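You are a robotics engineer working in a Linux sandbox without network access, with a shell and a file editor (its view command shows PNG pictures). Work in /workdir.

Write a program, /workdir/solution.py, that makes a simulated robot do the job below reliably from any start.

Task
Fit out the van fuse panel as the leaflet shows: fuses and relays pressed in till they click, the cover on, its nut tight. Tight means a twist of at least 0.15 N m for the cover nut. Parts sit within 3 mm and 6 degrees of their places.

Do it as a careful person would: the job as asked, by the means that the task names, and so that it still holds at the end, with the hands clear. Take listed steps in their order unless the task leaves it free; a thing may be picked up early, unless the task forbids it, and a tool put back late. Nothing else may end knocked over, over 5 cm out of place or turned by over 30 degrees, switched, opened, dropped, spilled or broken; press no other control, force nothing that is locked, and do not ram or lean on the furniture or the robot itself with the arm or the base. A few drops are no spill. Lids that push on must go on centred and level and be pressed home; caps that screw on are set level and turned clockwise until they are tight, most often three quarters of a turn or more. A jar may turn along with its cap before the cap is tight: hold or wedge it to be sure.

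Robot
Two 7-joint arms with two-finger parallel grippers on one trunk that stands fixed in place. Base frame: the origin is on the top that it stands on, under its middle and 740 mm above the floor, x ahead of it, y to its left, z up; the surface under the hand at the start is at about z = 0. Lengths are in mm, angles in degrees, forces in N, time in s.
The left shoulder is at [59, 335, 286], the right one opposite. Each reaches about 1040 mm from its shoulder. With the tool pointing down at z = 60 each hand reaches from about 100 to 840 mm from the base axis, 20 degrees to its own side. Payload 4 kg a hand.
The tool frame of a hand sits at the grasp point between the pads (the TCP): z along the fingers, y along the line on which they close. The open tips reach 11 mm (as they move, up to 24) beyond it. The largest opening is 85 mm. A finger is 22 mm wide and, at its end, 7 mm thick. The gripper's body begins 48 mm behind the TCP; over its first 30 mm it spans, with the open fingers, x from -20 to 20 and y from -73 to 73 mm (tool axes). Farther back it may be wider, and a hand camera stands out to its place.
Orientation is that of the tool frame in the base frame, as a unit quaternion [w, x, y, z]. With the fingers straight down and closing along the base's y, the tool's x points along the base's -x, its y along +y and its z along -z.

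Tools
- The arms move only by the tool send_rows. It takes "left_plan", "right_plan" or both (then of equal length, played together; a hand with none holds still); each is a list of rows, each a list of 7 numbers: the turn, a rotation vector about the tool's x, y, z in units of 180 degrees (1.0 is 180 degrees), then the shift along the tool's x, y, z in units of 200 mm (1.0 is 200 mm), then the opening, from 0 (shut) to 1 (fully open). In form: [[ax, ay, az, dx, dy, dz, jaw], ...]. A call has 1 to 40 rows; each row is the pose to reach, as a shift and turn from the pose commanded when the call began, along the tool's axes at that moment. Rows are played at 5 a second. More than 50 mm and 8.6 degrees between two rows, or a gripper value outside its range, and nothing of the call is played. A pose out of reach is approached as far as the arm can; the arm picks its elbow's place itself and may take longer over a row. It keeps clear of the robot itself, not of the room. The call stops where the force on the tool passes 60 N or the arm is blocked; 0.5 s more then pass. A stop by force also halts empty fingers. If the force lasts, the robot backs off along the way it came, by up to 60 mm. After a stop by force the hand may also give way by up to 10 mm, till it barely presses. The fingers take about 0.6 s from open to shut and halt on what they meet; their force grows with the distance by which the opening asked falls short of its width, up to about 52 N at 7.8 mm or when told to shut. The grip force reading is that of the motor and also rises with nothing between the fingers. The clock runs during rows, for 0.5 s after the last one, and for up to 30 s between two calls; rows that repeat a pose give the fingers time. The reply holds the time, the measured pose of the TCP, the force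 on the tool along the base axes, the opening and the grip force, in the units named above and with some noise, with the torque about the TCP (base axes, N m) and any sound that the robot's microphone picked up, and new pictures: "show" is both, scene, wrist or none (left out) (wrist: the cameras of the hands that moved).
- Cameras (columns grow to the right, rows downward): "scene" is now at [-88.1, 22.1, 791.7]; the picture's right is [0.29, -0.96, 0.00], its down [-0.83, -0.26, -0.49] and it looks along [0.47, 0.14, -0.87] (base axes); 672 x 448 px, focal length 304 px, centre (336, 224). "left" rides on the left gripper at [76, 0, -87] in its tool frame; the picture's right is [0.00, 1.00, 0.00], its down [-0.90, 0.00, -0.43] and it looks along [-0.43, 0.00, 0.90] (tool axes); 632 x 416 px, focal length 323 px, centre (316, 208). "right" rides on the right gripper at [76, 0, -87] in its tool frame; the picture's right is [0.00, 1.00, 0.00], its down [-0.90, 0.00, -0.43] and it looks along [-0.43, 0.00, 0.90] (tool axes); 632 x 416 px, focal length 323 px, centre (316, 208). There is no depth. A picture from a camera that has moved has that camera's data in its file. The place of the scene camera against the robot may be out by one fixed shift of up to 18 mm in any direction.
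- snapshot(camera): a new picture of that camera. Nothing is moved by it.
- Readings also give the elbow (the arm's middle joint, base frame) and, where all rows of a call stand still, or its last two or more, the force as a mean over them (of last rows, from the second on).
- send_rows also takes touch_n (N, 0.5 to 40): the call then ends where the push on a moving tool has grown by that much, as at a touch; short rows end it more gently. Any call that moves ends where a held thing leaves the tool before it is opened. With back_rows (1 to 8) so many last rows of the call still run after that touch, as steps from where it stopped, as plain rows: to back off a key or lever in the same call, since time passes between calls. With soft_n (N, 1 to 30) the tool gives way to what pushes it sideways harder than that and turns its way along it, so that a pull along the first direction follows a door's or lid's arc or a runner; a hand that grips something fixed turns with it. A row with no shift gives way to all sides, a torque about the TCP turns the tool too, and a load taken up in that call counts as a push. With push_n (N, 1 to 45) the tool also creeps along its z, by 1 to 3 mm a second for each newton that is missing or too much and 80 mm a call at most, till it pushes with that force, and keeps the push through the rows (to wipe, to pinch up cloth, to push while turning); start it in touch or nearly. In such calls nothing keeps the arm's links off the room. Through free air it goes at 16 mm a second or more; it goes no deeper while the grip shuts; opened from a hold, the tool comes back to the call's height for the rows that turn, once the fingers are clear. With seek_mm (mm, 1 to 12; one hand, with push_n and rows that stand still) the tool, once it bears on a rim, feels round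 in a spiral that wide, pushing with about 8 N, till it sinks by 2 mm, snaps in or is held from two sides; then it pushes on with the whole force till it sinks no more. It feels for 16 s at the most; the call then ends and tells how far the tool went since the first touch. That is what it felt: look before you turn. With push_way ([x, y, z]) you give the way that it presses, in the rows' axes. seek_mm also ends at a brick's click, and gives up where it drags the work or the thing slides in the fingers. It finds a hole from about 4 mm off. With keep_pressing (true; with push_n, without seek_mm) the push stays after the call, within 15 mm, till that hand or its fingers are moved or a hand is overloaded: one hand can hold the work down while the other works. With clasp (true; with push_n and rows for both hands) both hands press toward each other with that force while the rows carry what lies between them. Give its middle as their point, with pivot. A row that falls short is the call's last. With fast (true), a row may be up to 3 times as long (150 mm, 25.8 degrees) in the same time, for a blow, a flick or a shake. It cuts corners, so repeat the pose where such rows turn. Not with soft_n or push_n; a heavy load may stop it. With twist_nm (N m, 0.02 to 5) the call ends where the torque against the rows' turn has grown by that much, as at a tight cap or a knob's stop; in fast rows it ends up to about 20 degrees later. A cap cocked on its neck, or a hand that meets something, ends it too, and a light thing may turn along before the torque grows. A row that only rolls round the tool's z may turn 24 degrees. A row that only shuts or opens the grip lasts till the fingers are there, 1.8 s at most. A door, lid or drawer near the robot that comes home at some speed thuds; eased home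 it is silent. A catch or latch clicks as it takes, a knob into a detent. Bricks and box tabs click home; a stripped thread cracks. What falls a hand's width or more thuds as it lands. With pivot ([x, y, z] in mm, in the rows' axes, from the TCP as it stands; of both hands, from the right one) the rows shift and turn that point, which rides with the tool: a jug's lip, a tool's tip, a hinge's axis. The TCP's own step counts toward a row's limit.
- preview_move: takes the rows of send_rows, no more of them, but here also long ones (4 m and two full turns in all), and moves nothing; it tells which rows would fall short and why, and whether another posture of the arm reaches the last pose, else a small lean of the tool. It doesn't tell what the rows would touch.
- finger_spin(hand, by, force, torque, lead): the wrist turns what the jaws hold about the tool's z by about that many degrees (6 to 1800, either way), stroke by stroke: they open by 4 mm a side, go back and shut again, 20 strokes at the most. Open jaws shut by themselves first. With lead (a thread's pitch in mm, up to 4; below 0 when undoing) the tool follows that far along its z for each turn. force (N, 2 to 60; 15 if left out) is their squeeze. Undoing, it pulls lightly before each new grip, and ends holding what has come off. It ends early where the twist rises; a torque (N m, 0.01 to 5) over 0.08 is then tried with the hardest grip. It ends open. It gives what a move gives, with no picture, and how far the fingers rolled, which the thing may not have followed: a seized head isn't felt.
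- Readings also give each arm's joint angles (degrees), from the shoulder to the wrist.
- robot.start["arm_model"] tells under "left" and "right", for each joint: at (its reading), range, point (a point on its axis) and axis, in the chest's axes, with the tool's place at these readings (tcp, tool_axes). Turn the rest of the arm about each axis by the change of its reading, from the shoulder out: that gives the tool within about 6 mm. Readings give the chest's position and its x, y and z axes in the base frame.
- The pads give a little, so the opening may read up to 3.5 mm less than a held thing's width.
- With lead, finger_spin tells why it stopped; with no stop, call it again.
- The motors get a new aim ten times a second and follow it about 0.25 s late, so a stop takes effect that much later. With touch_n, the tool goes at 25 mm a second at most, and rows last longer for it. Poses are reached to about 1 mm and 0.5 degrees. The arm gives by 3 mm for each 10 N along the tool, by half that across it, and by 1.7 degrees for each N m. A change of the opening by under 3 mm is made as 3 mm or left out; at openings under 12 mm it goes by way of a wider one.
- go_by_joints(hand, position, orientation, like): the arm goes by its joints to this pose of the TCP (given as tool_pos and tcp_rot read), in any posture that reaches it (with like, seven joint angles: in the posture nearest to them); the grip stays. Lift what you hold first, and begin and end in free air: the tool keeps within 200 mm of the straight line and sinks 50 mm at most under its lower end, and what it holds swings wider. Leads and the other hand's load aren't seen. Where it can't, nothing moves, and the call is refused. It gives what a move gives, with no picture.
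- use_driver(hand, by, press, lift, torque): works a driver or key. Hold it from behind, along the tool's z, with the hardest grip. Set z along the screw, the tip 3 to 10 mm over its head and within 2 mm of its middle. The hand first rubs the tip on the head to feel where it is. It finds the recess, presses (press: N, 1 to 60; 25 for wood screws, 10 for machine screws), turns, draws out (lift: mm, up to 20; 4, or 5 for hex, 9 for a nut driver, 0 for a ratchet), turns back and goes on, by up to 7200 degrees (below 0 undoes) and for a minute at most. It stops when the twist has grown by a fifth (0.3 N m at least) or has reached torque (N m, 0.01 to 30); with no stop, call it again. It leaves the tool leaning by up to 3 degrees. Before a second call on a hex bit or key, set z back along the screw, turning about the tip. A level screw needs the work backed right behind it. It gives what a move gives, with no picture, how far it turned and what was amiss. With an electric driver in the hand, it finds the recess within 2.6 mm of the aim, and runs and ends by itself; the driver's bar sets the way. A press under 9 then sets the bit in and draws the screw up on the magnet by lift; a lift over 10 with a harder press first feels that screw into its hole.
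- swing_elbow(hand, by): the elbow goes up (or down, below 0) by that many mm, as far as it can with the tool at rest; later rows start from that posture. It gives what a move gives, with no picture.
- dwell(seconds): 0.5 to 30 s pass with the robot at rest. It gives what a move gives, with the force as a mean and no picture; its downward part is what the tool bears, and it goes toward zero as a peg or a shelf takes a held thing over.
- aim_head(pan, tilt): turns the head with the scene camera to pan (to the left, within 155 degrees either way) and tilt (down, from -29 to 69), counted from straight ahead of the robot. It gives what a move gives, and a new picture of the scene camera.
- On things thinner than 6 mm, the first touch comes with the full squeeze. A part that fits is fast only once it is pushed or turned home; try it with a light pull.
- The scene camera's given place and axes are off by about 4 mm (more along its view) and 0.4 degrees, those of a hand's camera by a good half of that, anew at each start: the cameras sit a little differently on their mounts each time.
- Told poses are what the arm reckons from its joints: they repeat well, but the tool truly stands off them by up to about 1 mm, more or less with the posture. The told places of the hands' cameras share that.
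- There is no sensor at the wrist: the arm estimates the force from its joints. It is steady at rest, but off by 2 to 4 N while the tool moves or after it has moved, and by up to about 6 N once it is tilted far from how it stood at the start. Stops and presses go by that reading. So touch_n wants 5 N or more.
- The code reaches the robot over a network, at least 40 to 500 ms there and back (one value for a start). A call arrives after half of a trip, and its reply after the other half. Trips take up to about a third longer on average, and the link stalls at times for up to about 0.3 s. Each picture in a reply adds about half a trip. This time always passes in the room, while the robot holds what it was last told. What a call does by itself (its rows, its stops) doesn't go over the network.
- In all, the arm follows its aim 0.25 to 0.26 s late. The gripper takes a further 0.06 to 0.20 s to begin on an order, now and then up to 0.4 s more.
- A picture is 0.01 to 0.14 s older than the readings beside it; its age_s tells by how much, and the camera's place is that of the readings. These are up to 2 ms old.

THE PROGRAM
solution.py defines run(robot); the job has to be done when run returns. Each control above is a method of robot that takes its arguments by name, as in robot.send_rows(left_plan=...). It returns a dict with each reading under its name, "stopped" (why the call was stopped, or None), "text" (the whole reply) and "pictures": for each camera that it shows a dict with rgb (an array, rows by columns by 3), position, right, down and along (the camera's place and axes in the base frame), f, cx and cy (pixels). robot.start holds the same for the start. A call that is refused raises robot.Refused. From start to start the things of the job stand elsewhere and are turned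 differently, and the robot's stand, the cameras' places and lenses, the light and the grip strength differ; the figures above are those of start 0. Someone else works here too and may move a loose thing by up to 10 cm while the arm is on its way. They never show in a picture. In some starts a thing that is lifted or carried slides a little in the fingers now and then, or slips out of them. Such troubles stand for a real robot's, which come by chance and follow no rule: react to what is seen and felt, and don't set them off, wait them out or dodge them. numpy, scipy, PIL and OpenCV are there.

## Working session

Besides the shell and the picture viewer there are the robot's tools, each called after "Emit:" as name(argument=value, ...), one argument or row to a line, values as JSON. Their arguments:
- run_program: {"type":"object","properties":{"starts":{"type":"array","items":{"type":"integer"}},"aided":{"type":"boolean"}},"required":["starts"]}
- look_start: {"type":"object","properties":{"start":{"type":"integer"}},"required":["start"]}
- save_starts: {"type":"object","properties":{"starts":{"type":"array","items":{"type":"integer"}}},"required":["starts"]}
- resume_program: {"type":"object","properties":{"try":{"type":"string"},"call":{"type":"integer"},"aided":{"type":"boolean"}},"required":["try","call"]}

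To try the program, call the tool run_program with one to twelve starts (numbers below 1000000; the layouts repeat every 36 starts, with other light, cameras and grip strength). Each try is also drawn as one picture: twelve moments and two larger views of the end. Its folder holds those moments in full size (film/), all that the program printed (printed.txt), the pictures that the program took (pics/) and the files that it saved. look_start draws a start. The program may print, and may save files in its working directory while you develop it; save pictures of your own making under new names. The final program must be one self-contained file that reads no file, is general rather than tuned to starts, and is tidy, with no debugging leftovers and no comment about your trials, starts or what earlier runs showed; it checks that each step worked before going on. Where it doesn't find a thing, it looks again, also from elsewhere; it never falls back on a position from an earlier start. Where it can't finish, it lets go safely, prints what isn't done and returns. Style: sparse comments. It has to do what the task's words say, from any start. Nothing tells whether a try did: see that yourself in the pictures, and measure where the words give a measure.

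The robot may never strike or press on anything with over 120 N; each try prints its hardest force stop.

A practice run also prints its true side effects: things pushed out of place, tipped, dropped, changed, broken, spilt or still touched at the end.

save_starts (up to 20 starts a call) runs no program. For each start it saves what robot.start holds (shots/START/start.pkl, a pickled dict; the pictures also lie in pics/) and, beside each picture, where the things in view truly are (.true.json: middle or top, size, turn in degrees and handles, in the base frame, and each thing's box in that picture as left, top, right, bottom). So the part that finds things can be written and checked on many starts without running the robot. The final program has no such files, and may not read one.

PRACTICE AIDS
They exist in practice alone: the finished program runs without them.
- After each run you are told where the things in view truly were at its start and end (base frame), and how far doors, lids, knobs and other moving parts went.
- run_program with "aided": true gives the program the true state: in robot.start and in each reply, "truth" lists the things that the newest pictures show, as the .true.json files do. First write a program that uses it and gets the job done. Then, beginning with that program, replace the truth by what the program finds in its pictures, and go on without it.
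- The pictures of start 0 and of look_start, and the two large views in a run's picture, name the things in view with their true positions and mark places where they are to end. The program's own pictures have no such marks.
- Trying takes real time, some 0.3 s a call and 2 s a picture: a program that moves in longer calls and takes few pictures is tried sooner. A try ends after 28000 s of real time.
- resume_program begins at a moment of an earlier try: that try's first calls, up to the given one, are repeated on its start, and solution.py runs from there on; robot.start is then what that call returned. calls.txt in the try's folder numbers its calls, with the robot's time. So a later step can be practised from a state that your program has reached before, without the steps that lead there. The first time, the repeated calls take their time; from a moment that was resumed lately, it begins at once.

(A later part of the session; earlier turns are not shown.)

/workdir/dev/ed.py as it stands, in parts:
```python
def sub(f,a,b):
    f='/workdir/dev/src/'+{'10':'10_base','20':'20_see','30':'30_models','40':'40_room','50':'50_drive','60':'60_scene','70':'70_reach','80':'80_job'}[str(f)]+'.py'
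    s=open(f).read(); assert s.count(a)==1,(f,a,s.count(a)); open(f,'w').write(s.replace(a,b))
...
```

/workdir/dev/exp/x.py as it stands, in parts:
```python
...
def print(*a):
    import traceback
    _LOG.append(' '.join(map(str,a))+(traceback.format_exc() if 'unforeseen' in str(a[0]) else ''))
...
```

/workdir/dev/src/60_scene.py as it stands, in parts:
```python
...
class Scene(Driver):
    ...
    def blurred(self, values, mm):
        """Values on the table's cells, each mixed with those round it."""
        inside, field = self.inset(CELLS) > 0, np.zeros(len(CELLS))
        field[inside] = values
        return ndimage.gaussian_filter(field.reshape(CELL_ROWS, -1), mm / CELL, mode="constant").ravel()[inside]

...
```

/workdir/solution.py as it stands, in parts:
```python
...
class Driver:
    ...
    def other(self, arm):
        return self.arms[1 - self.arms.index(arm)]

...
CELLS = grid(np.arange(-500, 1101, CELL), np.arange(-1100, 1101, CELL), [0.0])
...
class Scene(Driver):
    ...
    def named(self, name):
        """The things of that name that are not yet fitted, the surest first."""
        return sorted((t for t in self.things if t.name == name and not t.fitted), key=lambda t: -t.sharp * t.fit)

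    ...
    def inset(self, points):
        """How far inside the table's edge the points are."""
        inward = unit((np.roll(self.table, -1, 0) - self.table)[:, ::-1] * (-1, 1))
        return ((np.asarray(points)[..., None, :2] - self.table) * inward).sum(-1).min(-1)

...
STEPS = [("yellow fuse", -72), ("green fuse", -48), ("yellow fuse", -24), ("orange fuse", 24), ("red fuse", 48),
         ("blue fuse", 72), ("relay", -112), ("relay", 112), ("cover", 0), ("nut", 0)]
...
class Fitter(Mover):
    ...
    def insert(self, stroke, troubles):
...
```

View /workdir/view/a.png

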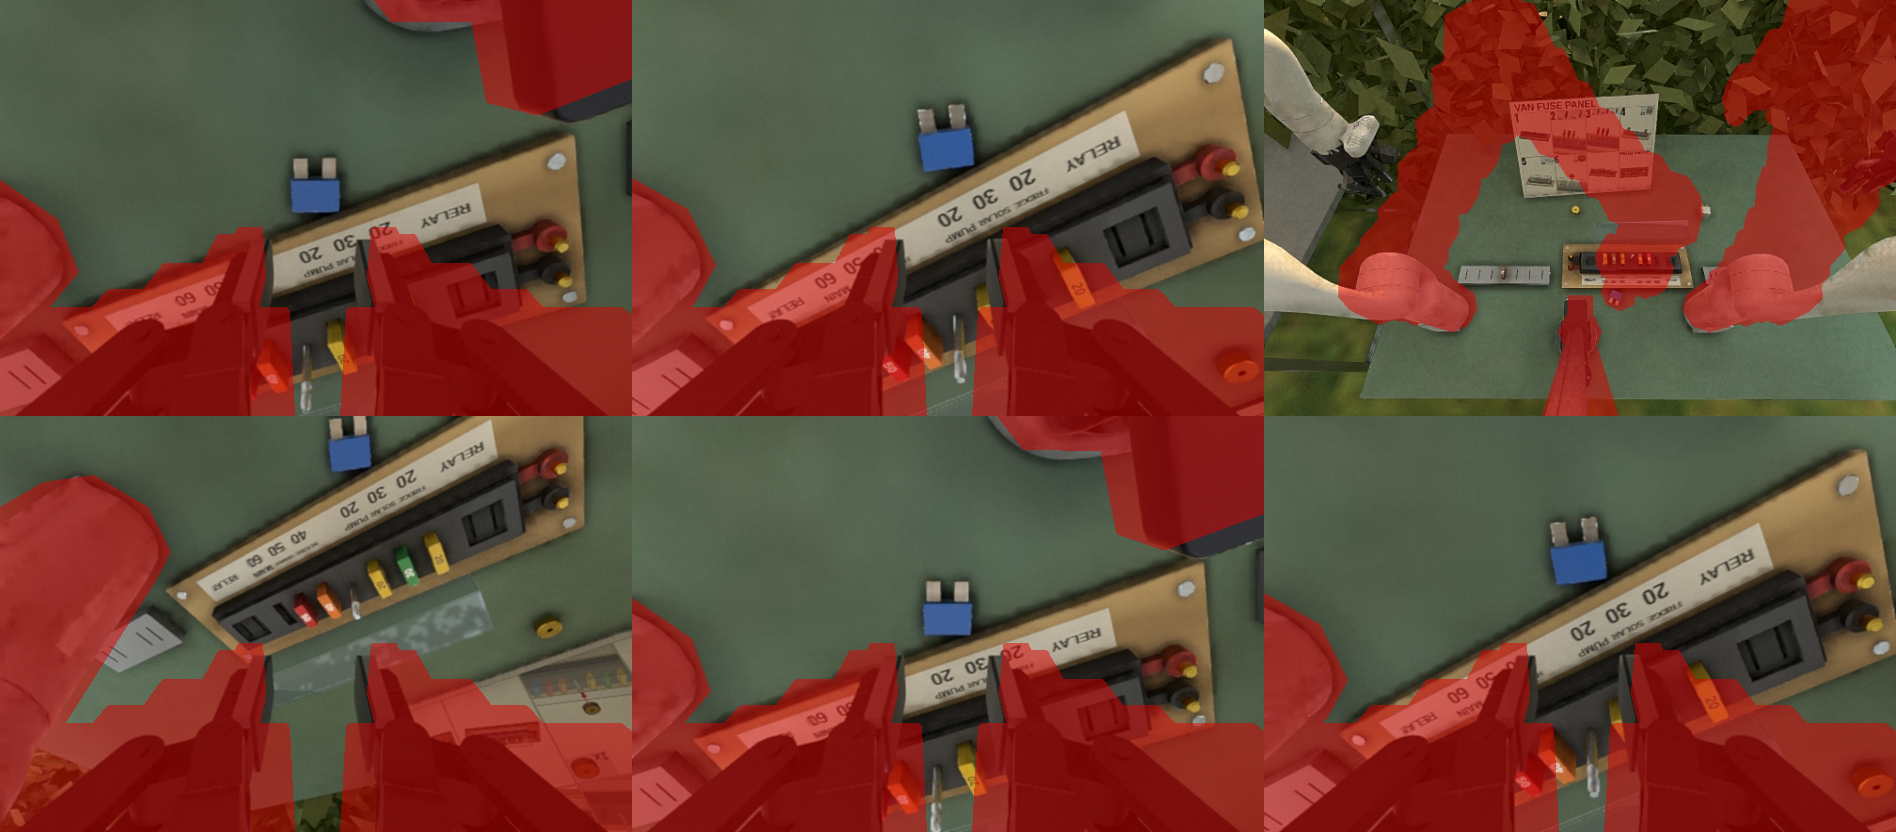

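```bash
cd /workdir/dev; grep -nE '^.{121,}$' src/*.py; sed -n 355,400p src/80_job.py; cat ed.py; ps aux --sort=-%mem | head -5
```

```text
src/80_job.py:379:        left = sum(name == thing.name for name, _ in STEPS) - sum(t.name == thing.name and t.fitted for t in self.things)
            plan = self.plan_pick(Thing(thing.name, thing.model, stroke.end * grip))
            options.append((plan.cost if plan else np.inf, stroke))
            if min(cost for cost, _ in options) < 100 + 8 * len(options):
                break
        if not options:
            raise Failed(f"there is no room to put the {thing.name} down")
        stroke = min(options, key=lambda option: option[0])[1]
        self.goto(stroke)
        self.notice(self.look(arm))
        room, balls = self.room(), placed(thing.model.balls, stroke.end * grip)
        if (room.gap(balls[:, :3]) - balls[:, 3]).min() < 0 or hand_gap(room, stroke.end, opening, 0 * Z) < 1:
            raise Failed("the spot isn't free")
        self.move(arm, stroke.end.back(25), step=12, hold=0)
        self.move(arm, stroke.end, step=3, touch_n=8)
        self.move(arm, jaw=opening, hold=3)
        arm.held, thing.sharp, self.hint = None, 0.3, thing.pose.p
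        self.move(arm, stroke.start, step=12)

    def lose(self, arm):
        """Look for a thing that has left the hand."""
        thing, self.hint = arm.held, arm.held.pose.p * (1, 1, 0)
        self.things.remove(thing)
        arm.held, self.seen[:], self.refuted, self.guesses = None, 0, [], [(thing.name, self.hint)]
        self.tumbled |= thing.model is COVER
        left = sum(name == thing.name for name, _ in STEPS) - sum(t.name == thing.name and t.fitted for t in self.things)
        number = min(len(self.named(thing.name)) + 1, left)
        print(f"the {thing.name} has left the {arm.name} hand; looking for it")
        self.move(arm, jaw=60, hold=3)
        self.notice(self.look(arm))
        self.notice(self.look())
        self.find(thing.name, self.hint, number)

    def fit(self, name, slot):
        self.slot, self.hint, self.misses, troubles = slot, self.panel.pose.p, [], 0
        self.deadline = self.clock + PATIENCE
        for _ in self.tries(40):
            arm = next((arm for arm in self.arms if arm.held), None)
            try:
                if arm and not arm.holds():
                    self.call("dwell", seconds=1.5)
                if arm is None:
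                    self.pick(name)
                elif arm.width < arm.jaw + 1.5:
                    self.lose(arm)
                elif troubles > (0 if name == "cover" and arm.grip.R[2, 2] < -0.5 else 2) or not arm.holds():
                    self.put_down(arm)
def sub(f,a,b):
    f='/workdir/dev/src/'+{'10':'10_base','20':'20_see','30':'30_models','40':'40_room','50':'50_drive','60':'60_scene','70':'70_reach','80':'80_job'}[str(f)]+'.py'
    s=open(f).read(); assert s.count(a)==1,(f,a,s.count(a)); open(f,'w').write(s.replace(a,b))
def between(f,a,b,new):
    f='/workdir/dev/src/'+{'10':'10_base','20':'20_see','30':'30_models','40':'40_room','50':'50_drive','60':'60_scene','70':'70_reach','80':'80_job'}[str(f)]+'.py'
    s=open(f).read(); assert s.count(a)==1,(f,a,s.count(a)); i=s.index(a); j=s.index(b,i+1) if b else len(s); open(f,'w').write(s[:i]+new+s[j:])
USER       PID %CPU %MEM    VSZ   RSS TTY      STAT START   TIME COMMAND
root         1  0.4  0.3  67188 15468 ?        S<Ll Dec29   7:53 /process_api --firecracker-init --addr 0.0.0.0:2024 --max-ws-buffer-size 32768 --block-local-connections --log-vsock-port 5002 --control-vsock-port 5001 --listen-vsock-port 2024 --tcp-readiness-only --auth-required
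agent    23965  0.0  0.1   7112  4228 ?        R    00:44   0:00 ps aux --sort=-%mem
agent      434  0.0  0.0   6152  3736 ?        Ss   Dec29   0:01 bash /dev/fd/3
```

```bash
cd /workdir/dev; cat src/[1-8]*.py > /tmp/cur.py; diff final_v3.py /tmp/cur.py
```

```text
277c277
<         self.rgb = np.asarray(picture["rgb"], np.float32)
---
>         rgb = np.asarray(picture["rgb"], np.float32)
282,284c282,284
<         self.size = np.array(self.rgb.shape[1::-1])
<         self.tone = cv2.GaussianBlur(np.sqrt(self.rgb + 8), (0, 0), 0.7)
<         smooth = cv2.blur(self.rgb, (5, 5)) + 2
---
>         self.size = np.array(rgb.shape[1::-1])
>         self.tone = cv2.GaussianBlur(np.sqrt(rgb + 8), (0, 0), 0.7)
>         smooth = cv2.blur(rgb, (5, 5)) + 2
289,290c289,290
<             lens.table = np.median(self.rgb[plain], 0)
<         self.colour = cv2.GaussianBlur(self.rgb, (0, 0), 0.6) / lens.table * TABLE_TINT + 0.02
---
>             lens.table = np.median(rgb[plain], 0)
>         self.colour = cv2.GaussianBlur(rgb, (0, 0), 0.6) / lens.table * TABLE_TINT + 0.02
320c320
<         self.open, self.maps, camera = np.ones(self.rgb.shape[:2], np.uint8), {}, self.pose.inv
---
>         self.open, self.maps, camera = np.ones(self.size[::-1], np.uint8), {}, self.pose.inv
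323,325c323,327
<             if local[:, 2].max() > 20:
<                 local[:, 2] = np.maximum(local[:, 2], 20)
<                 cv2.fillConvexPoly(self.open, cv2.convexHull(np.round(self.pixels(local)).astype(np.int32)), 0)
---
>             ahead, behind = local[local[:, 2] > 20, None], local[local[:, 2] <= 20]
>             if len(ahead):
>                 cut = ahead + (behind - ahead) * (ahead[..., 2:] - 20) / (ahead - behind)[..., 2:]
>                 uv = self.pixels(np.concatenate([ahead, cut], 1).reshape(-1, 3))
>                 cv2.fillConvexPoly(self.open, cv2.convexHull(np.round(uv).astype(np.int32)), 0)
389c391
<         camera = self.pose
---
>         camera, results = self.pose, []
391,402c393,406
<         eye = -np.einsum("nji,nj->ni", R, p)[:, None]
<         local = coat.points @ R.transpose(0, 2, 1) + p[:, None]
<         facing = np.maximum(((eye - coat.points) * coat.normals).sum(2), 0)
<         weight = coat.areas * facing / norm(local) * np.minimum(self.f / norm(local), 3 / coat.blur) ** 2
<         weight *= local[..., 2] > 30
<         if coat.core is not None:
<             weight *= ~coat.core.blocks(eye, coat.points, -0.2)
<         uv = self.pixels(local)
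<         blur = coat.blur * self.f / np.median(norm(p))
<         votes = sum((weight[:, k] * sample(self.paint(colour if paint == "own" else paint, blur), uv[:, k])).sum(1)
<                     for paint, k in coat.paints.items())
<         return votes, (weight * sample(self.open, uv)) @ coat.own
---
>         blur, batches = coat.blur * self.f / np.median(norm(p)), 1 + len(p) * len(coat.points) // 50000
>         for p, R in zip(np.array_split(p, batches), np.array_split(R, batches)):
>             eye = -np.einsum("nji,nj->ni", R, p)[:, None]
>             local = coat.points @ R.transpose(0, 2, 1) + p[:, None]
>             facing = np.maximum(((eye - coat.points) * coat.normals).sum(2), 0)
>             weight = coat.areas * facing / norm(local) * np.minimum(self.f / norm(local), 3 / coat.blur) ** 2
>             weight *= local[..., 2] > 30
>             if coat.core is not None:
>                 weight *= ~coat.core.blocks(eye, coat.points, -0.2)
>             uv = self.pixels(local)
>             votes = sum((weight[:, k] * sample(self.paint(colour if paint == "own" else paint, blur), uv[:, k])).sum(1)
>                         for paint, k in coat.paints.items())
>             results.append((votes, (weight * sample(self.open, uv)) @ coat.own))
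>         return np.hstack(results)
414,415c418,419
<             crest = crest.astype(np.float32)
<             maps.append(np.maximum.reduce([cv2.dilate(crest, np.ones((k, k))) * (1.2 - 0.2 * k) for k in (1, 3, 5)]))
---
>             rings = [cv2.dilate(np.float32(crest), np.ones((k, k))) * (1.2 - 0.2 * k) for k in (1, 3, 5)]
>             maps.append(np.uint8(255 * np.maximum.reduce(rings) + 0.4))
428c432
<         nearness = np.where(shown, sample(self.creases, uv + np.outer(way, (0, self.size[1]))), 0.2)
---
>         nearness = np.where(shown, sample(self.creases, uv + np.outer(way, (0, self.size[1]))) / 255, 0.2)
1278a1283,1288
>     def blurred(self, values, mm):
>         """Values on the table's cells, each mixed with those round it."""
>         inside, field = self.inset(CELLS) > 0, np.zeros(len(CELLS))
>         field[inside] = values
>         return ndimage.gaussian_filter(field.reshape(CELL_ROWS, -1), mm / CELL, mode="constant").ravel()[inside]
> 
1655c1665
<             best = (want ** 0.5 * (np.exp(-(cdist(self.cells, self.cells) / 90) ** 2) @ want)).argmax()
---
>             best = (want ** 0.5 * self.blurred(want, 64)).argmax()
2055c2065,2067
<         number = len(self.named(thing.name)) + 1
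---
>         left = sum(name == thing.name for name, _ in STEPS) - sum(t.name == thing.name and t.fitted for t in self.things)
>         number = min(len(self.named(thing.name)) + 1, left)
>         print(f"the {thing.name} has left the {arm.name} hand; looking for it")
```

```bash
cd /workdir/dev; cat > e.py <<'EOF'
from ed import *
sub(80,'''        left = sum(name == thing.name for name, _ in STEPS) - sum(t.name == thing.name and t.fitted for t in self.things)
        number = min(len(self.named(thing.name)) + 1, left)
''','''        needed = sum(name == thing.name for name, _ in STEPS)
        fitted = sum(other.name == thing.name and other.fitted for other in self.things)
        number = min(len(self.named(thing.name)) + 1, needed - fitted)
''')
EOF
python3 e.py; cat src/[1-8]*.py > /workdir/solution.py; grep -nE '^.{121,}$' /workdir/solution.py; python3 -m py_compile /workdir/solution.py; python3 -m pyflakes /workdir/solution.py 2>&1 | head; grep -n "cdist" /workdir/solution.py; grep -n "CELL" /workdir/solution.py | head -30; sed -n 1255,1300p /workdir/solution.py; sed -n 1630,1700p /workdir/solution.py
```

```text
python3.13: No module named pyflakes
15:from scipy.spatial.distance import cdist
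2020:        reach = cdist(self.cells, [a.foot[0].p * (1, 1, 0) for a in self.free])
1062:CELL = 20
1063:CELLS = grid(np.arange(-500, 1101, CELL), np.arange(-1100, 1101, CELL), [0.0])
1064:CELL_ROWS = len(np.unique(CELLS[:, 0]))
1078:    votes = sum(sample(view.paint("table", 1), view.project(CELLS)) * view.sees(CELLS)
1079:                * (unit(view.pose.p - CELLS)[:, 2] > 0.5) for view in views)
1080:    patches = ndimage.label(ndimage.binary_opening(votes.reshape(CELL_ROWS, -1) > 0.5, np.ones((3, 3))))[0]
1082:    return CELLS[np.isin(patches.ravel(), large), :2]
1093:        coarse = cells[~(cells % (2 * CELL)).any(1)]
1285:        inside, field = self.inset(CELLS) > 0, np.zeros(len(CELLS))
1287:        return ndimage.gaussian_filter(field.reshape(CELL_ROWS, -1), mm / CELL, mode="constant").ravel()[inside]
1295:        self.cells = CELLS[self.inset(CELLS) > 0]
    def __init__(self, robot):
        super().__init__(robot)
        self.table, self.cells, self.seen, self.guesses, self.refuted = None, None, None, [], []
        self.tumbled = False

    def named(self, name):
        """The things of that name that are not yet fitted, the surest first."""
        return sorted((t for t in self.things if t.name == name and not t.fitted), key=lambda t: -t.sharp * t.fit)

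    @property
    def panel(self):
        return self.named("panel")[0]

    def loose(self, thing):
        return not thing.fitted and all(arm.held is not thing for arm in self.arms)

    def screens(self, names, grow):
        """What hides the table: the things of these names, and all that are held or fitted."""
        return [thing.screen(grow) for thing in self.things if thing.name in names or not self.loose(thing)]

    def plausible(self, name, point):
        return self.inset(point) > 0 and all(n != name or norm((p - point)[:2]) > 25 for n, p in self.refuted)

    def inset(self, points):
        """How far inside the table's edge the points are."""
        inward = unit((np.roll(self.table, -1, 0) - self.table)[:, ::-1] * (-1, 1))
        return ((np.asarray(points)[..., None, :2] - self.table) * inward).sum(-1).min(-1)

    def blurred(self, values, mm):
        """Values on the table's cells, each mixed with those round it."""
        inside, field = self.inset(CELLS) > 0, np.zeros(len(CELLS))
        field[inside] = values
        return ndimage.gaussian_filter(field.reshape(CELL_ROWS, -1), mm / CELL, mode="constant").ravel()[inside]

    def lay_out(self, views, known=()):
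        """Find the table, which also takes in the arms' feet and the known points."""
        for view in views:
            view.mask()
        feet = [arm.foot[0].p[:2] + 70 * BALL[:, :2] for arm in self.arms]
        self.table = cv2.convexHull(np.vstack([*feet, *known, find_table(views)]).astype(np.float32))[:, 0]
        self.cells = CELLS[self.inset(CELLS) > 0]
        self.seen = np.zeros(len(self.cells))

    def fence(self):
        """Mark the table's edge behind the panel and wall the table in, to keep the arms out of what is beyond."""
        panel = self.panel.pose
        self.things = [thing for thing in self.things if thing.fitted or not here(thing.name, thing.pose.p)]
        self.guesses = [guess for guess in self.guesses if not here(*guess)]
        column = point * (1, 1, 0) + np.arange(6, 71, 2)[:, None] * Z
        gaps, distance = self.room().gap(column), 300 if name == "cover" else 190
        top = column[np.flatnonzero(np.r_[True, gaps[:-1] < 0])[-1]]
        views = self.look_over(top, [distance], [top])
        for view in views:
            self.notice(view)
        found = [thing for thing in self.named(name) if here(name, thing.pose.p)]
        doubtful = found or gaps[0] < 15 or any(here(*guess) for guess in self.guesses)
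        if views and (doubtful and not any(thing.sure for thing in found) or name == "cover" and self.tumbled):
            views = self.look_over(top, [distance] * 2, [top], views)
            self.things = [thing for thing in self.things if thing not in found]
            found = self.measure(views, name, top)
        for thing in found:
            thing.studied = True
        self.refuted.append((name, point))

    def find(self, name, near, number=1):
        """Make sure that a thing of that name is known, or better that number of them; the search begins `near`."""
        scans = []
        for count in self.tries(120):
            guesses = [point for guessed, point in self.guesses if guessed == name and self.plausible(name, point)]
            if len(self.named(name)) >= number:
                return
            if guesses and (count % 2 if scans else count < 3):
                self.study(name, min(guesses, key=lambda point: norm(point - near)))
                continue
            if not scans or count > scans[-1] + 40:
                self.refuted = [] if scans else self.refuted
                scans.append(count)
                self.scan()
                continue
            want = np.maximum(0.65 - self.seen, 0) + 6 * np.maximum(0.25 - self.seen, 0)
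            want *= (self.room().gap(self.cells + 70 * Z) > 0) / (1 + (norm(self.cells - near) / 350) ** 2)
            best = (want ** 0.5 * self.blurred(want, 64)).argmax()
            around = norm(self.cells - self.cells[best])
            wanted = self.cells[(around < 300) & (want >= 0.2 * want[best])]
            for view in self.look_over(self.cells[best], [320], wanted):
                self.notice(view)
            self.seen[around < 45] = 1
        if not self.named(name):
            raise Stuck(f"the {name} isn't found")

    def gauge(self, arm):
        """Check that the hand still holds its thing, and how; gives the picture."""
        view = self.look(arm)
        self.keep(arm)
        if arm.held.model is not COVER:
            arm.grip = find_held(view, arm.held.model, arm.grip)
            arm.held.pose = arm.pose * arm.grip
        return view

    @staticmethod
    def keep(arm):
        if not arm.holds():
            raise Failed(f"the {arm.held.name} has slipped")


# The leaflet's steps: what goes where along the panel.
STEPS = [("yellow fuse", -72), ("green fuse", -48), ("yellow fuse", -24), ("orange fuse", 24), ("red fuse", 48),
         ("blue fuse", 72), ("relay", -112), ("relay", 112), ("cover", 0), ("nut", 0)]
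# Height when seated, how far above that it stops if it misses its hole, the play that frees it from the fingers,
# and the forces with which the fingers can push it.
Fit = collections.namedtuple("Fit", "height rim play forces")
FITS = {FUSE: Fit(POCKET_FLOOR + 10.65, 12.7, 4.3, (33, 33)), RELAY: Fit(POCKET_FLOOR + 12.5, 11, 6, (33, 38, 38)),
        COVER: Fit(LEDGE, 18, 14, ()), NUT: Fit(STUD_TOP - 3, 10, 9, ())}
NUT_WIDTH, NUT_TWIST, NUT_LEAD = 24.4, 0.3, 1.0
PATIENCE = 3000  # seconds for one step
USELESS = 400  # the cost of a grip that serves only to lay a part elsewhere
```

```bash
cd /workdir/dev; export OMP_NUM_THREADS=1 OPENBLAS_NUM_THREADS=1; cat > t37.py <<'EOF'
import sys; sys.path.insert(0,'/workdir')
import numpy as np, solution as S
from scipy.spatial.distance import cdist
cls=[c for c in vars(S).values() if isinstance(c,type) and 'blurred' in vars(c)][0]
o=cls.__new__(cls)
import cv2
o.table=cv2.convexHull(np.float32([[-100,-600],[800,-600],[800,700],[-100,650]]))[:,0]
o.cells=S.CELLS[o.inset(S.CELLS)>0]
rng=np.random.default_rng(0)
for k in range(5):
    c=o.cells[rng.integers(len(o.cells),size=4)]
    want=(cdist(o.cells,c).min(1)<rng.uniform(60,200))*1.0
    a=np.exp(-(cdist(o.cells,o.cells)/90)**2)@want
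    b=o.blurred(want,64)
    print(len(o.cells),np.corrcoef(a,b)[0,1],o.cells[(want**.5*a).argmax()],o.cells[(want**.5*b).argmax()])
EOF
python3 t37.py; cp /workdir/solution.py final_v4.py; rm -rf /workdir/__pycache__; free -m
```

```text
2780 0.999991374574227 [660.  60.   0.] [360. 280.   0.]
2780 0.9999984331045596 [ 60. 460.   0.] [ 60. 460.   0.]
2780 0.9999971214872612 [ 380. -140.    0.] [ 380. -140.    0.]
2780 0.9999896735653879 [ 160. -100.    0.] [ 160. -100.    0.]
2780 0.999998025110231 [320. 120.   0.] [320. 120.   0.]
               total        used        free      shared  buff/cache   available
Mem:            3984         406        3451          13         356        3578
Swap:              0           0           0
```

Emit:
run_program(
  starts=[159,161,162,163,181,188],
)

```text
start 159: the program ran to its end; ended at 489 s after 158 calls; force stops 0; side effects: fp fuse1 is still touched; picture: runs/054_start159/film.png
truly, at the start (base frame, mm): fuse cover middle [364.0, 89.0, 18.0], turned -152.0 degrees; yellow fuse middle [707.0, 633.0, 5.0], turned -176.0 degrees; green fuse middle [402.0, 622.0, 5.0], turned 112.0 degrees; yellow fuse middle [309.0, 432.0, 5.0], turned -65.0 degrees; orange fuse middle [427.0, 531.0, 5.0], turned -124.0 degrees; red fuse middle [505.0, 208.0, 5.0], turned -97.0 degrees; blue fuse middle [592.0, 253.0, 5.0], turned -167.0 degrees; plug-in relay middle [111.0, 227.0, 14.0], turned -153.0 degrees; plug-in relay middle [173.0, -32.0, 14.0], turned -134.0 degrees; cover nut middle [203.0, 271.0, 7.0], turned -7.0 degrees; brown fuse middle [537.0, 523.0, 20.0], turned -135.0 degrees; fuse holder middle [537.0, 523.0, 8.0], turned -135.0 degrees; leaflet middle [605.0, -18.0, 133.0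], turned -137.0 degrees; relay holder middle [106.0, 92.0, 8.0], turned -135.0 degrees
truly, at the end (base frame, mm): fuse cover middle [364.0, 89.0, 18.0], turned -152.0 degrees; yellow fuse middle [707.0, 633.0, 5.0], turned -176.0 degrees; green fuse middle [598.0, 300.0, 230.0], turned 90.0 degrees; yellow fuse middle [366.0, 302.0, 34.0], turned -135.0 degrees; orange fuse middle [427.0, 531.0, 5.0], turned -124.0 degrees; red fuse middle [505.0, 208.0, 5.0], turned -97.0 degrees; blue fuse middle [592.0, 253.0, 5.0], turned -167.0 degrees; plug-in relay middle [111.0, 227.0, 14.0], turned -153.0 degrees; plug-in relay middle [173.0, -32.0, 14.0], turned -134.0 degrees; cover nut middle [203.0, 271.0, 7.0], turned -7.0 degrees; brown fuse middle [537.0, 523.0, 20.0], turned -135.0 degrees; fuse holder middle [537.0, 523.0, 8.0], turned -135.0 degrees; leaflet middle [605.0, -18.0, 133.0], turned -137.0 degrees
something fell from the left hand; trying again
the green fuse has left the left hand; looking for it
something fell from the left hand; trying again
the green fuse has left the left hand; looking for it
the green fuse lies awry in the hand; trying again
the green fuse lies awry in the hand; trying again
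there is no room to put the green fuse down; trying again
there is no room to put the green fuse down; trying again
there is no room to put the green fuse down; trying again
there is no room to put the green fuse down; trying again
there is no room to put the green fuse down; trying again
there is no room to put the green fuse down; trying again
there is no room to put the green fuse down; trying again
there is no room to put the green fuse down; trying again
there is no room to put the green fuse down; trying again
there is no room to put the green fuse down; trying again
there is no room to put the green fuse down; trying again
there is no room to put the green fuse down; trying again
there is no room to put the green fuse down; trying again
there is no room to put the green fuse down; trying again
there is no room to put the green fuse down; trying again
there is no room to put the green fuse down; trying again
there is no room to put the green fuse down; trying again
there is no room to put the green fuse down; trying again
there is no room to put the green fuse down; trying again
there is no room to put the green fuse down; trying again
there is no room to put the green fuse down; trying again
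there is no room to put the green fuse down; trying again
there is no room to put the green fuse down; trying again
there is no room to put the green fuse down; trying again
there is no room to put the green fuse down; trying again
there is no room to put the green fuse down; trying again
there is no room to put the green fuse down; trying again
there is no room to put the green fuse down; trying again
there is no room to put the green fuse down; trying again
there is no room to put the green fuse down; trying again
there is no room to put the green fuse down; trying again
the green fuse couldn't be fitted
there is no room to put the green fuse down
there is no room to put the green fuse down
there is no room to put the green fuse down
there is no room to put the green fuse down
Not done: green fuse at -48 mm, yellow fuse at -24 mm, orange fuse at 24 mm, red fuse at 48 mm, blue fuse at 72 mm, relay at -112 mm, relay at 112 mm, cover, nut, tightening the nut

start 161: the program ran to its end; ended at 1067 s after 378 calls; force stops 0; side effects: none; picture: runs/054_start161/film.png
truly, at the start (base frame, mm): fuse cover middle [395.0, -328.0, 18.0], turned -120.0 degrees; yellow fuse middle [408.0, 245.0, 5.0], turned -175.0 degrees; green fuse middle [118.0, 153.0, 5.0], turned 83.0 degrees; yellow fuse middle [394.0, 96.0, 5.0], turned -23.0 degrees; orange fuse middle [401.0, 166.0, 5.0], turned -99.0 degrees; red fuse middle [401.0, -80.0, 5.0], turned -179.0 degrees; blue fuse middle [321.0, 201.0, 5.0], turned 107.0 degrees; plug-in relay middle [269.0, -407.0, 14.0], turned -88.0 degrees; plug-in relay middle [-15.0, -387.0, 14.0], turned -168.0 degrees; cover nut middle [89.0, 212.0, 7.0], turned 36.0 degrees; leaflet middle [631.0, -154.0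, 133.0], turned -91.0 degrees; brown fuse middle [210.0, 150.0, 20.0], turned -90.0 degrees; fuse holder middle [210.0, 150.0, 8.0], turned -90.0 degrees; relay holder middle [210.0, -460.0, 8.0], turned -90.0 degrees
truly, at the end (base frame, mm): fuse cover middle [245.0, -200.0, 44.0], turned -90.0 degrees; yellow fuse middle [245.0, -176.0, 34.0], turned -90.0 degrees; green fuse middle [245.0, -152.0, 34.0], turned -90.0 degrees; yellow fuse middle [245.0, -128.0, 34.0], turned -90.0 degrees; orange fuse middle [245.0, -224.0, 34.0], turned 90.0 degrees; red fuse middle [245.0, -248.0, 34.0], turned -90.0 degrees; blue fuse middle [245.0, -272.0, 34.0], turned 90.0 degrees; plug-in relay middle [245.0, -88.0, 37.0], turned -90.0 degrees; plug-in relay middle [246.0, -312.0, 37.0], turned 90.0 degrees; cover nut middle [245.0, -200.0, 69.0], turned -159.0 degrees; relay holder middle [210.0, -460.0, 8.0], turned -90.0 degrees; brown fuse middle [210.0, 150.0, 20.0], turned -90.0 degrees; fuse holder middle [210.0, 150.0, 8.0], turned -90.0 degrees
the red fuse wasn't where the fingers went; trying again
The panel is fitted out.

start 162: the program ran to its end; ended at 974 s after 372 calls; force stops 0; side effects: none; picture: runs/054_start162/film.png
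truly, at the start (base frame, mm): fuse cover middle [430.0, -356.0, 18.0], turned 68.0 degrees; yellow fuse middle [414.0, -54.0, 5.0], turned -10.0 degrees; green fuse middle [308.0, 166.0, 5.0], turned -118.0 degrees; yellow fuse middle [116.0, 235.0, 5.0], turned 83.0 degrees; orange fuse middle [323.0, 260.0, 5.0], turned -1.0 degrees; red fuse middle [123.0, 166.0, 5.0], turned 124.0 degrees; blue fuse middle [292.0, 47.0, 5.0], turned -146.0 degrees; plug-in relay middle [125.0, -144.0, 14.0], turned -63.0 degrees; plug-in relay middle [285.0, -439.0, 14.0], turned -45.0 degrees; cover nut middle [27.0, 224.0, 7.0], turned 80.0 degrees; leaflet middle [631.0, -159.0, 133.0], turned -90.0 degrees; relay holder middle [210.0, -460.0, 8.0], turned -90.0 degrees; brown fuse middle [210.0, 150.0, 20.0], turned -90.0 degrees; fuse holder middle [210.0, 150.0, 8.0], turned -90.0 degrees
truly, at the end (base frame, mm): fuse cover middle [246.0, -200.0, 44.0], turned -90.0 degrees; yellow fuse middle [245.0, -128.0, 34.0], turned -90.0 degrees; green fuse middle [245.0, -152.0, 34.0], turned -90.0 degrees; yellow fuse middle [245.0, -176.0, 34.0], turned 90.0 degrees; orange fuse middle [245.0, -224.0, 34.0], turned -90.0 degrees; red fuse middle [245.0, -248.0, 34.0], turned -90.0 degrees; blue fuse middle [245.0, -272.0, 34.0], turned -90.0 degrees; plug-in relay middle [246.0, -88.0, 37.0], turned -90.0 degrees; plug-in relay middle [246.0, -312.0, 37.0], turned -90.0 degrees; cover nut middle [245.0, -200.0, 69.0], turned -129.0 degrees; relay holder middle [210.0, -460.0, 8.0], turned -90.0 degrees; leaflet middle [631.0, -159.0, 133.0], turned -90.0 degrees; brown fuse middle [210.0, 150.0, 20.0], turned -90.0 degrees
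something fell from the right hand; trying again
the red fuse has left the right hand; looking for it
The panel is fitted out.

start 163: the program ran to its end; ended at 1039 s after 361 calls; force stops 0; side effects: none; picture: runs/054_start163/film.png
truly, at the start (base frame, mm): fuse cover middle [383.0, -260.0, 18.0], turned 108.0 degrees; yellow fuse middle [359.0, 81.0, 5.0], turned -22.0 degrees; green fuse middle [342.0, 227.0, 5.0], turned 107.0 degrees; yellow fuse middle [147.0, -53.0, 5.0], turned 20.0 degrees; orange fuse middle [144.0, 29.0, 5.0], turned 62.0 degrees; red fuse middle [355.0, -27.0, 5.0], turned 102.0 degrees; blue fuse middle [43.0, 72.0, 5.0], turned -14.0 degrees; plug-in relay middle [251.0, -574.0, 14.0], turned 132.0 degrees; plug-in relay middle [309.0, -514.0, 14.0], turned -14.0 degrees; cover nut middle [392.0, 169.0, 7.0], turned -180.0 degrees; relay holder middle [210.0, -460.0, 8.0], turned -90.0 degrees; leaflet middle [636.0, -268.0, 133.0], turned -94.0 degrees
truly, at the end (base frame, mm): fuse cover middle [246.0, -201.0, 44.0], turned -90.0 degrees; yellow fuse middle [245.0, -128.0, 34.0], turned -90.0 degrees; green fuse middle [245.0, -152.0, 34.0], turned -90.0 degrees; yellow fuse middle [245.0, -176.0, 35.0], turned 90.0 degrees; orange fuse middle [245.0, -224.0, 34.0], turned 90.0 degrees; red fuse middle [245.0, -248.0, 34.0], turned 90.0 degrees; blue fuse middle [245.0, -272.0, 34.0], turned 90.0 degrees; plug-in relay middle [246.0, -312.0, 37.0], turned -90.0 degrees; plug-in relay middle [246.0, -88.0, 37.0], turned -90.0 degrees; cover nut middle [245.0, -200.0, 69.0], turned 122.0 degrees; leaflet middle [636.0, -268.0, 133.0], turned -94.0 degrees; brown fuse middle [210.0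, 150.0, 20.0], turned -90.0 degrees; fuse holder middle [210.0, 150.0, 8.0], turned -90.0 degrees; relay holder middle [210.0, -460.0, 8.0], turned -90.0 degrees
the yellow fuse wasn't where the fingers went; trying again
the cover has left the left hand; looking for it
The panel is fitted out.

start 181: the program ran to its end; ended at 1044 s after 379 calls; force stops 0; side effects: none; picture: runs/054_start181/film.png
truly, at the start (base frame, mm): fuse cover middle [329.0, -279.0, 18.0], turned -91.0 degrees; yellow fuse middle [327.0, -82.0, 5.0], turned -147.0 degrees; green fuse middle [316.0, 183.0, 5.0], turned 134.0 degrees; orange fuse middle [294.0, 277.0, 5.0], turned 33.0 degrees; red fuse middle [348.0, -1.0, 5.0], turned 127.0 degrees; blue fuse middle [237.0, 192.0, 5.0], turned 70.0 degrees; plug-in relay middle [265.0, -191.0, 18.0], turned 1.0 degrees; plug-in relay middle [250.0, -368.0, 14.0], turned 32.0 degrees; cover nut middle [75.0, 254.0, 7.0], turned -40.0 degrees; leaflet middle [536.0, -124.0, 133.0], turned -99.0 degrees; brown fuse middle [160.0, 200.0, 20.0], turned -90.0 degrees; fuse holder middle [160.0, 200.0, 8.0], turned -90.0 degrees; relay holder middle [160.0, -410.0, 8.0], turned -90.0 degrees
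truly, at the end (base frame, mm): fuse cover middle [195.0, -150.0, 44.0], turned -90.0 degrees; yellow fuse middle [195.0, -78.0, 34.0], turned 90.0 degrees; green fuse middle [195.0, -102.0, 34.0], turned 90.0 degrees; yellow fuse middle [195.0, -126.0, 34.0], turned -90.0 degrees; orange fuse middle [195.0, -174.0, 34.0], turned 90.0 degrees; red fuse middle [195.0, -198.0, 34.0], turned 90.0 degrees; blue fuse middle [195.0, -222.0, 34.0], turned 90.0 degrees; plug-in relay middle [195.0, -38.0, 37.0], turned -90.0 degrees; plug-in relay middle [196.0, -262.0, 37.0], turned 90.0 degrees; cover nut middle [195.0, -150.0, 69.0], turned 169.0 degrees; relay holder middle [160.0, -410.0, 8.0], turned -90.0 degrees
The panel is fitted out.

start 188: the program ran to its end; ended at 1238 s after 474 calls; force stops 0; side effects: none; picture: runs/054_start188/film.png
truly, at the start (base frame, mm): fuse cover middle [292.0, -193.0, 18.0], turned -88.0 degrees; yellow fuse middle [331.0, 172.0, 5.0], turned -174.0 degrees; green fuse middle [309.0, 30.0, 5.0], turned -85.0 degrees; yellow fuse middle [57.0, -175.0, 5.0], turned -32.0 degrees; orange fuse middle [290.0, 113.0, 5.0], turned 151.0 degrees; red fuse middle [38.0, 101.0, 5.0], turned -86.0 degrees; blue fuse middle [100.0, -105.0, 5.0], turned 158.0 degrees; plug-in relay middle [82.0, -517.0, 14.0], turned 132.0 degrees; plug-in relay middle [371.0, -400.0, 14.0], turned -9.0 degrees; cover nut middle [374.0, 5.0, 7.0], turned -62.0 degrees; leaflet middle [538.0, -26.0, 133.0], turned -85.0 degrees; relay holder middle [160.0, -410.0, 8.0], turned -90.0 degrees
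truly, at the end (base frame, mm): fuse cover middle [195.0, -149.0, 44.0], turned -90.0 degrees; yellow fuse middle [195.0, -126.0, 34.0], turned 90.0 degrees; green fuse middle [195.0, -102.0, 34.0], turned 90.0 degrees; yellow fuse middle [195.0, -78.0, 34.0], turned -90.0 degrees; orange fuse middle [195.0, -174.0, 34.0], turned 90.0 degrees; red fuse middle [195.0, -198.0, 34.0], turned 90.0 degrees; blue fuse middle [195.0, -222.0, 34.0], turned -90.0 degrees; plug-in relay middle [196.0, -262.0, 37.0], turned -90.0 degrees; plug-in relay middle [195.0, -38.0, 37.0], turned -90.0 degrees; cover nut middle [195.0, -150.0, 69.0], turned -98.0 degrees; relay holder middle [160.0, -410.0, 8.0], turned -90.0 degrees; brown fuse middle [160.0, 200.0, 20.0], turned -90.0 degrees; fuse holder middle [160.0, 200.0, 8.0], turned -90.0 degrees
the yellow fuse wasn't where the fingers went; trying again
the left arm took another posture
The panel is fitted out.
```

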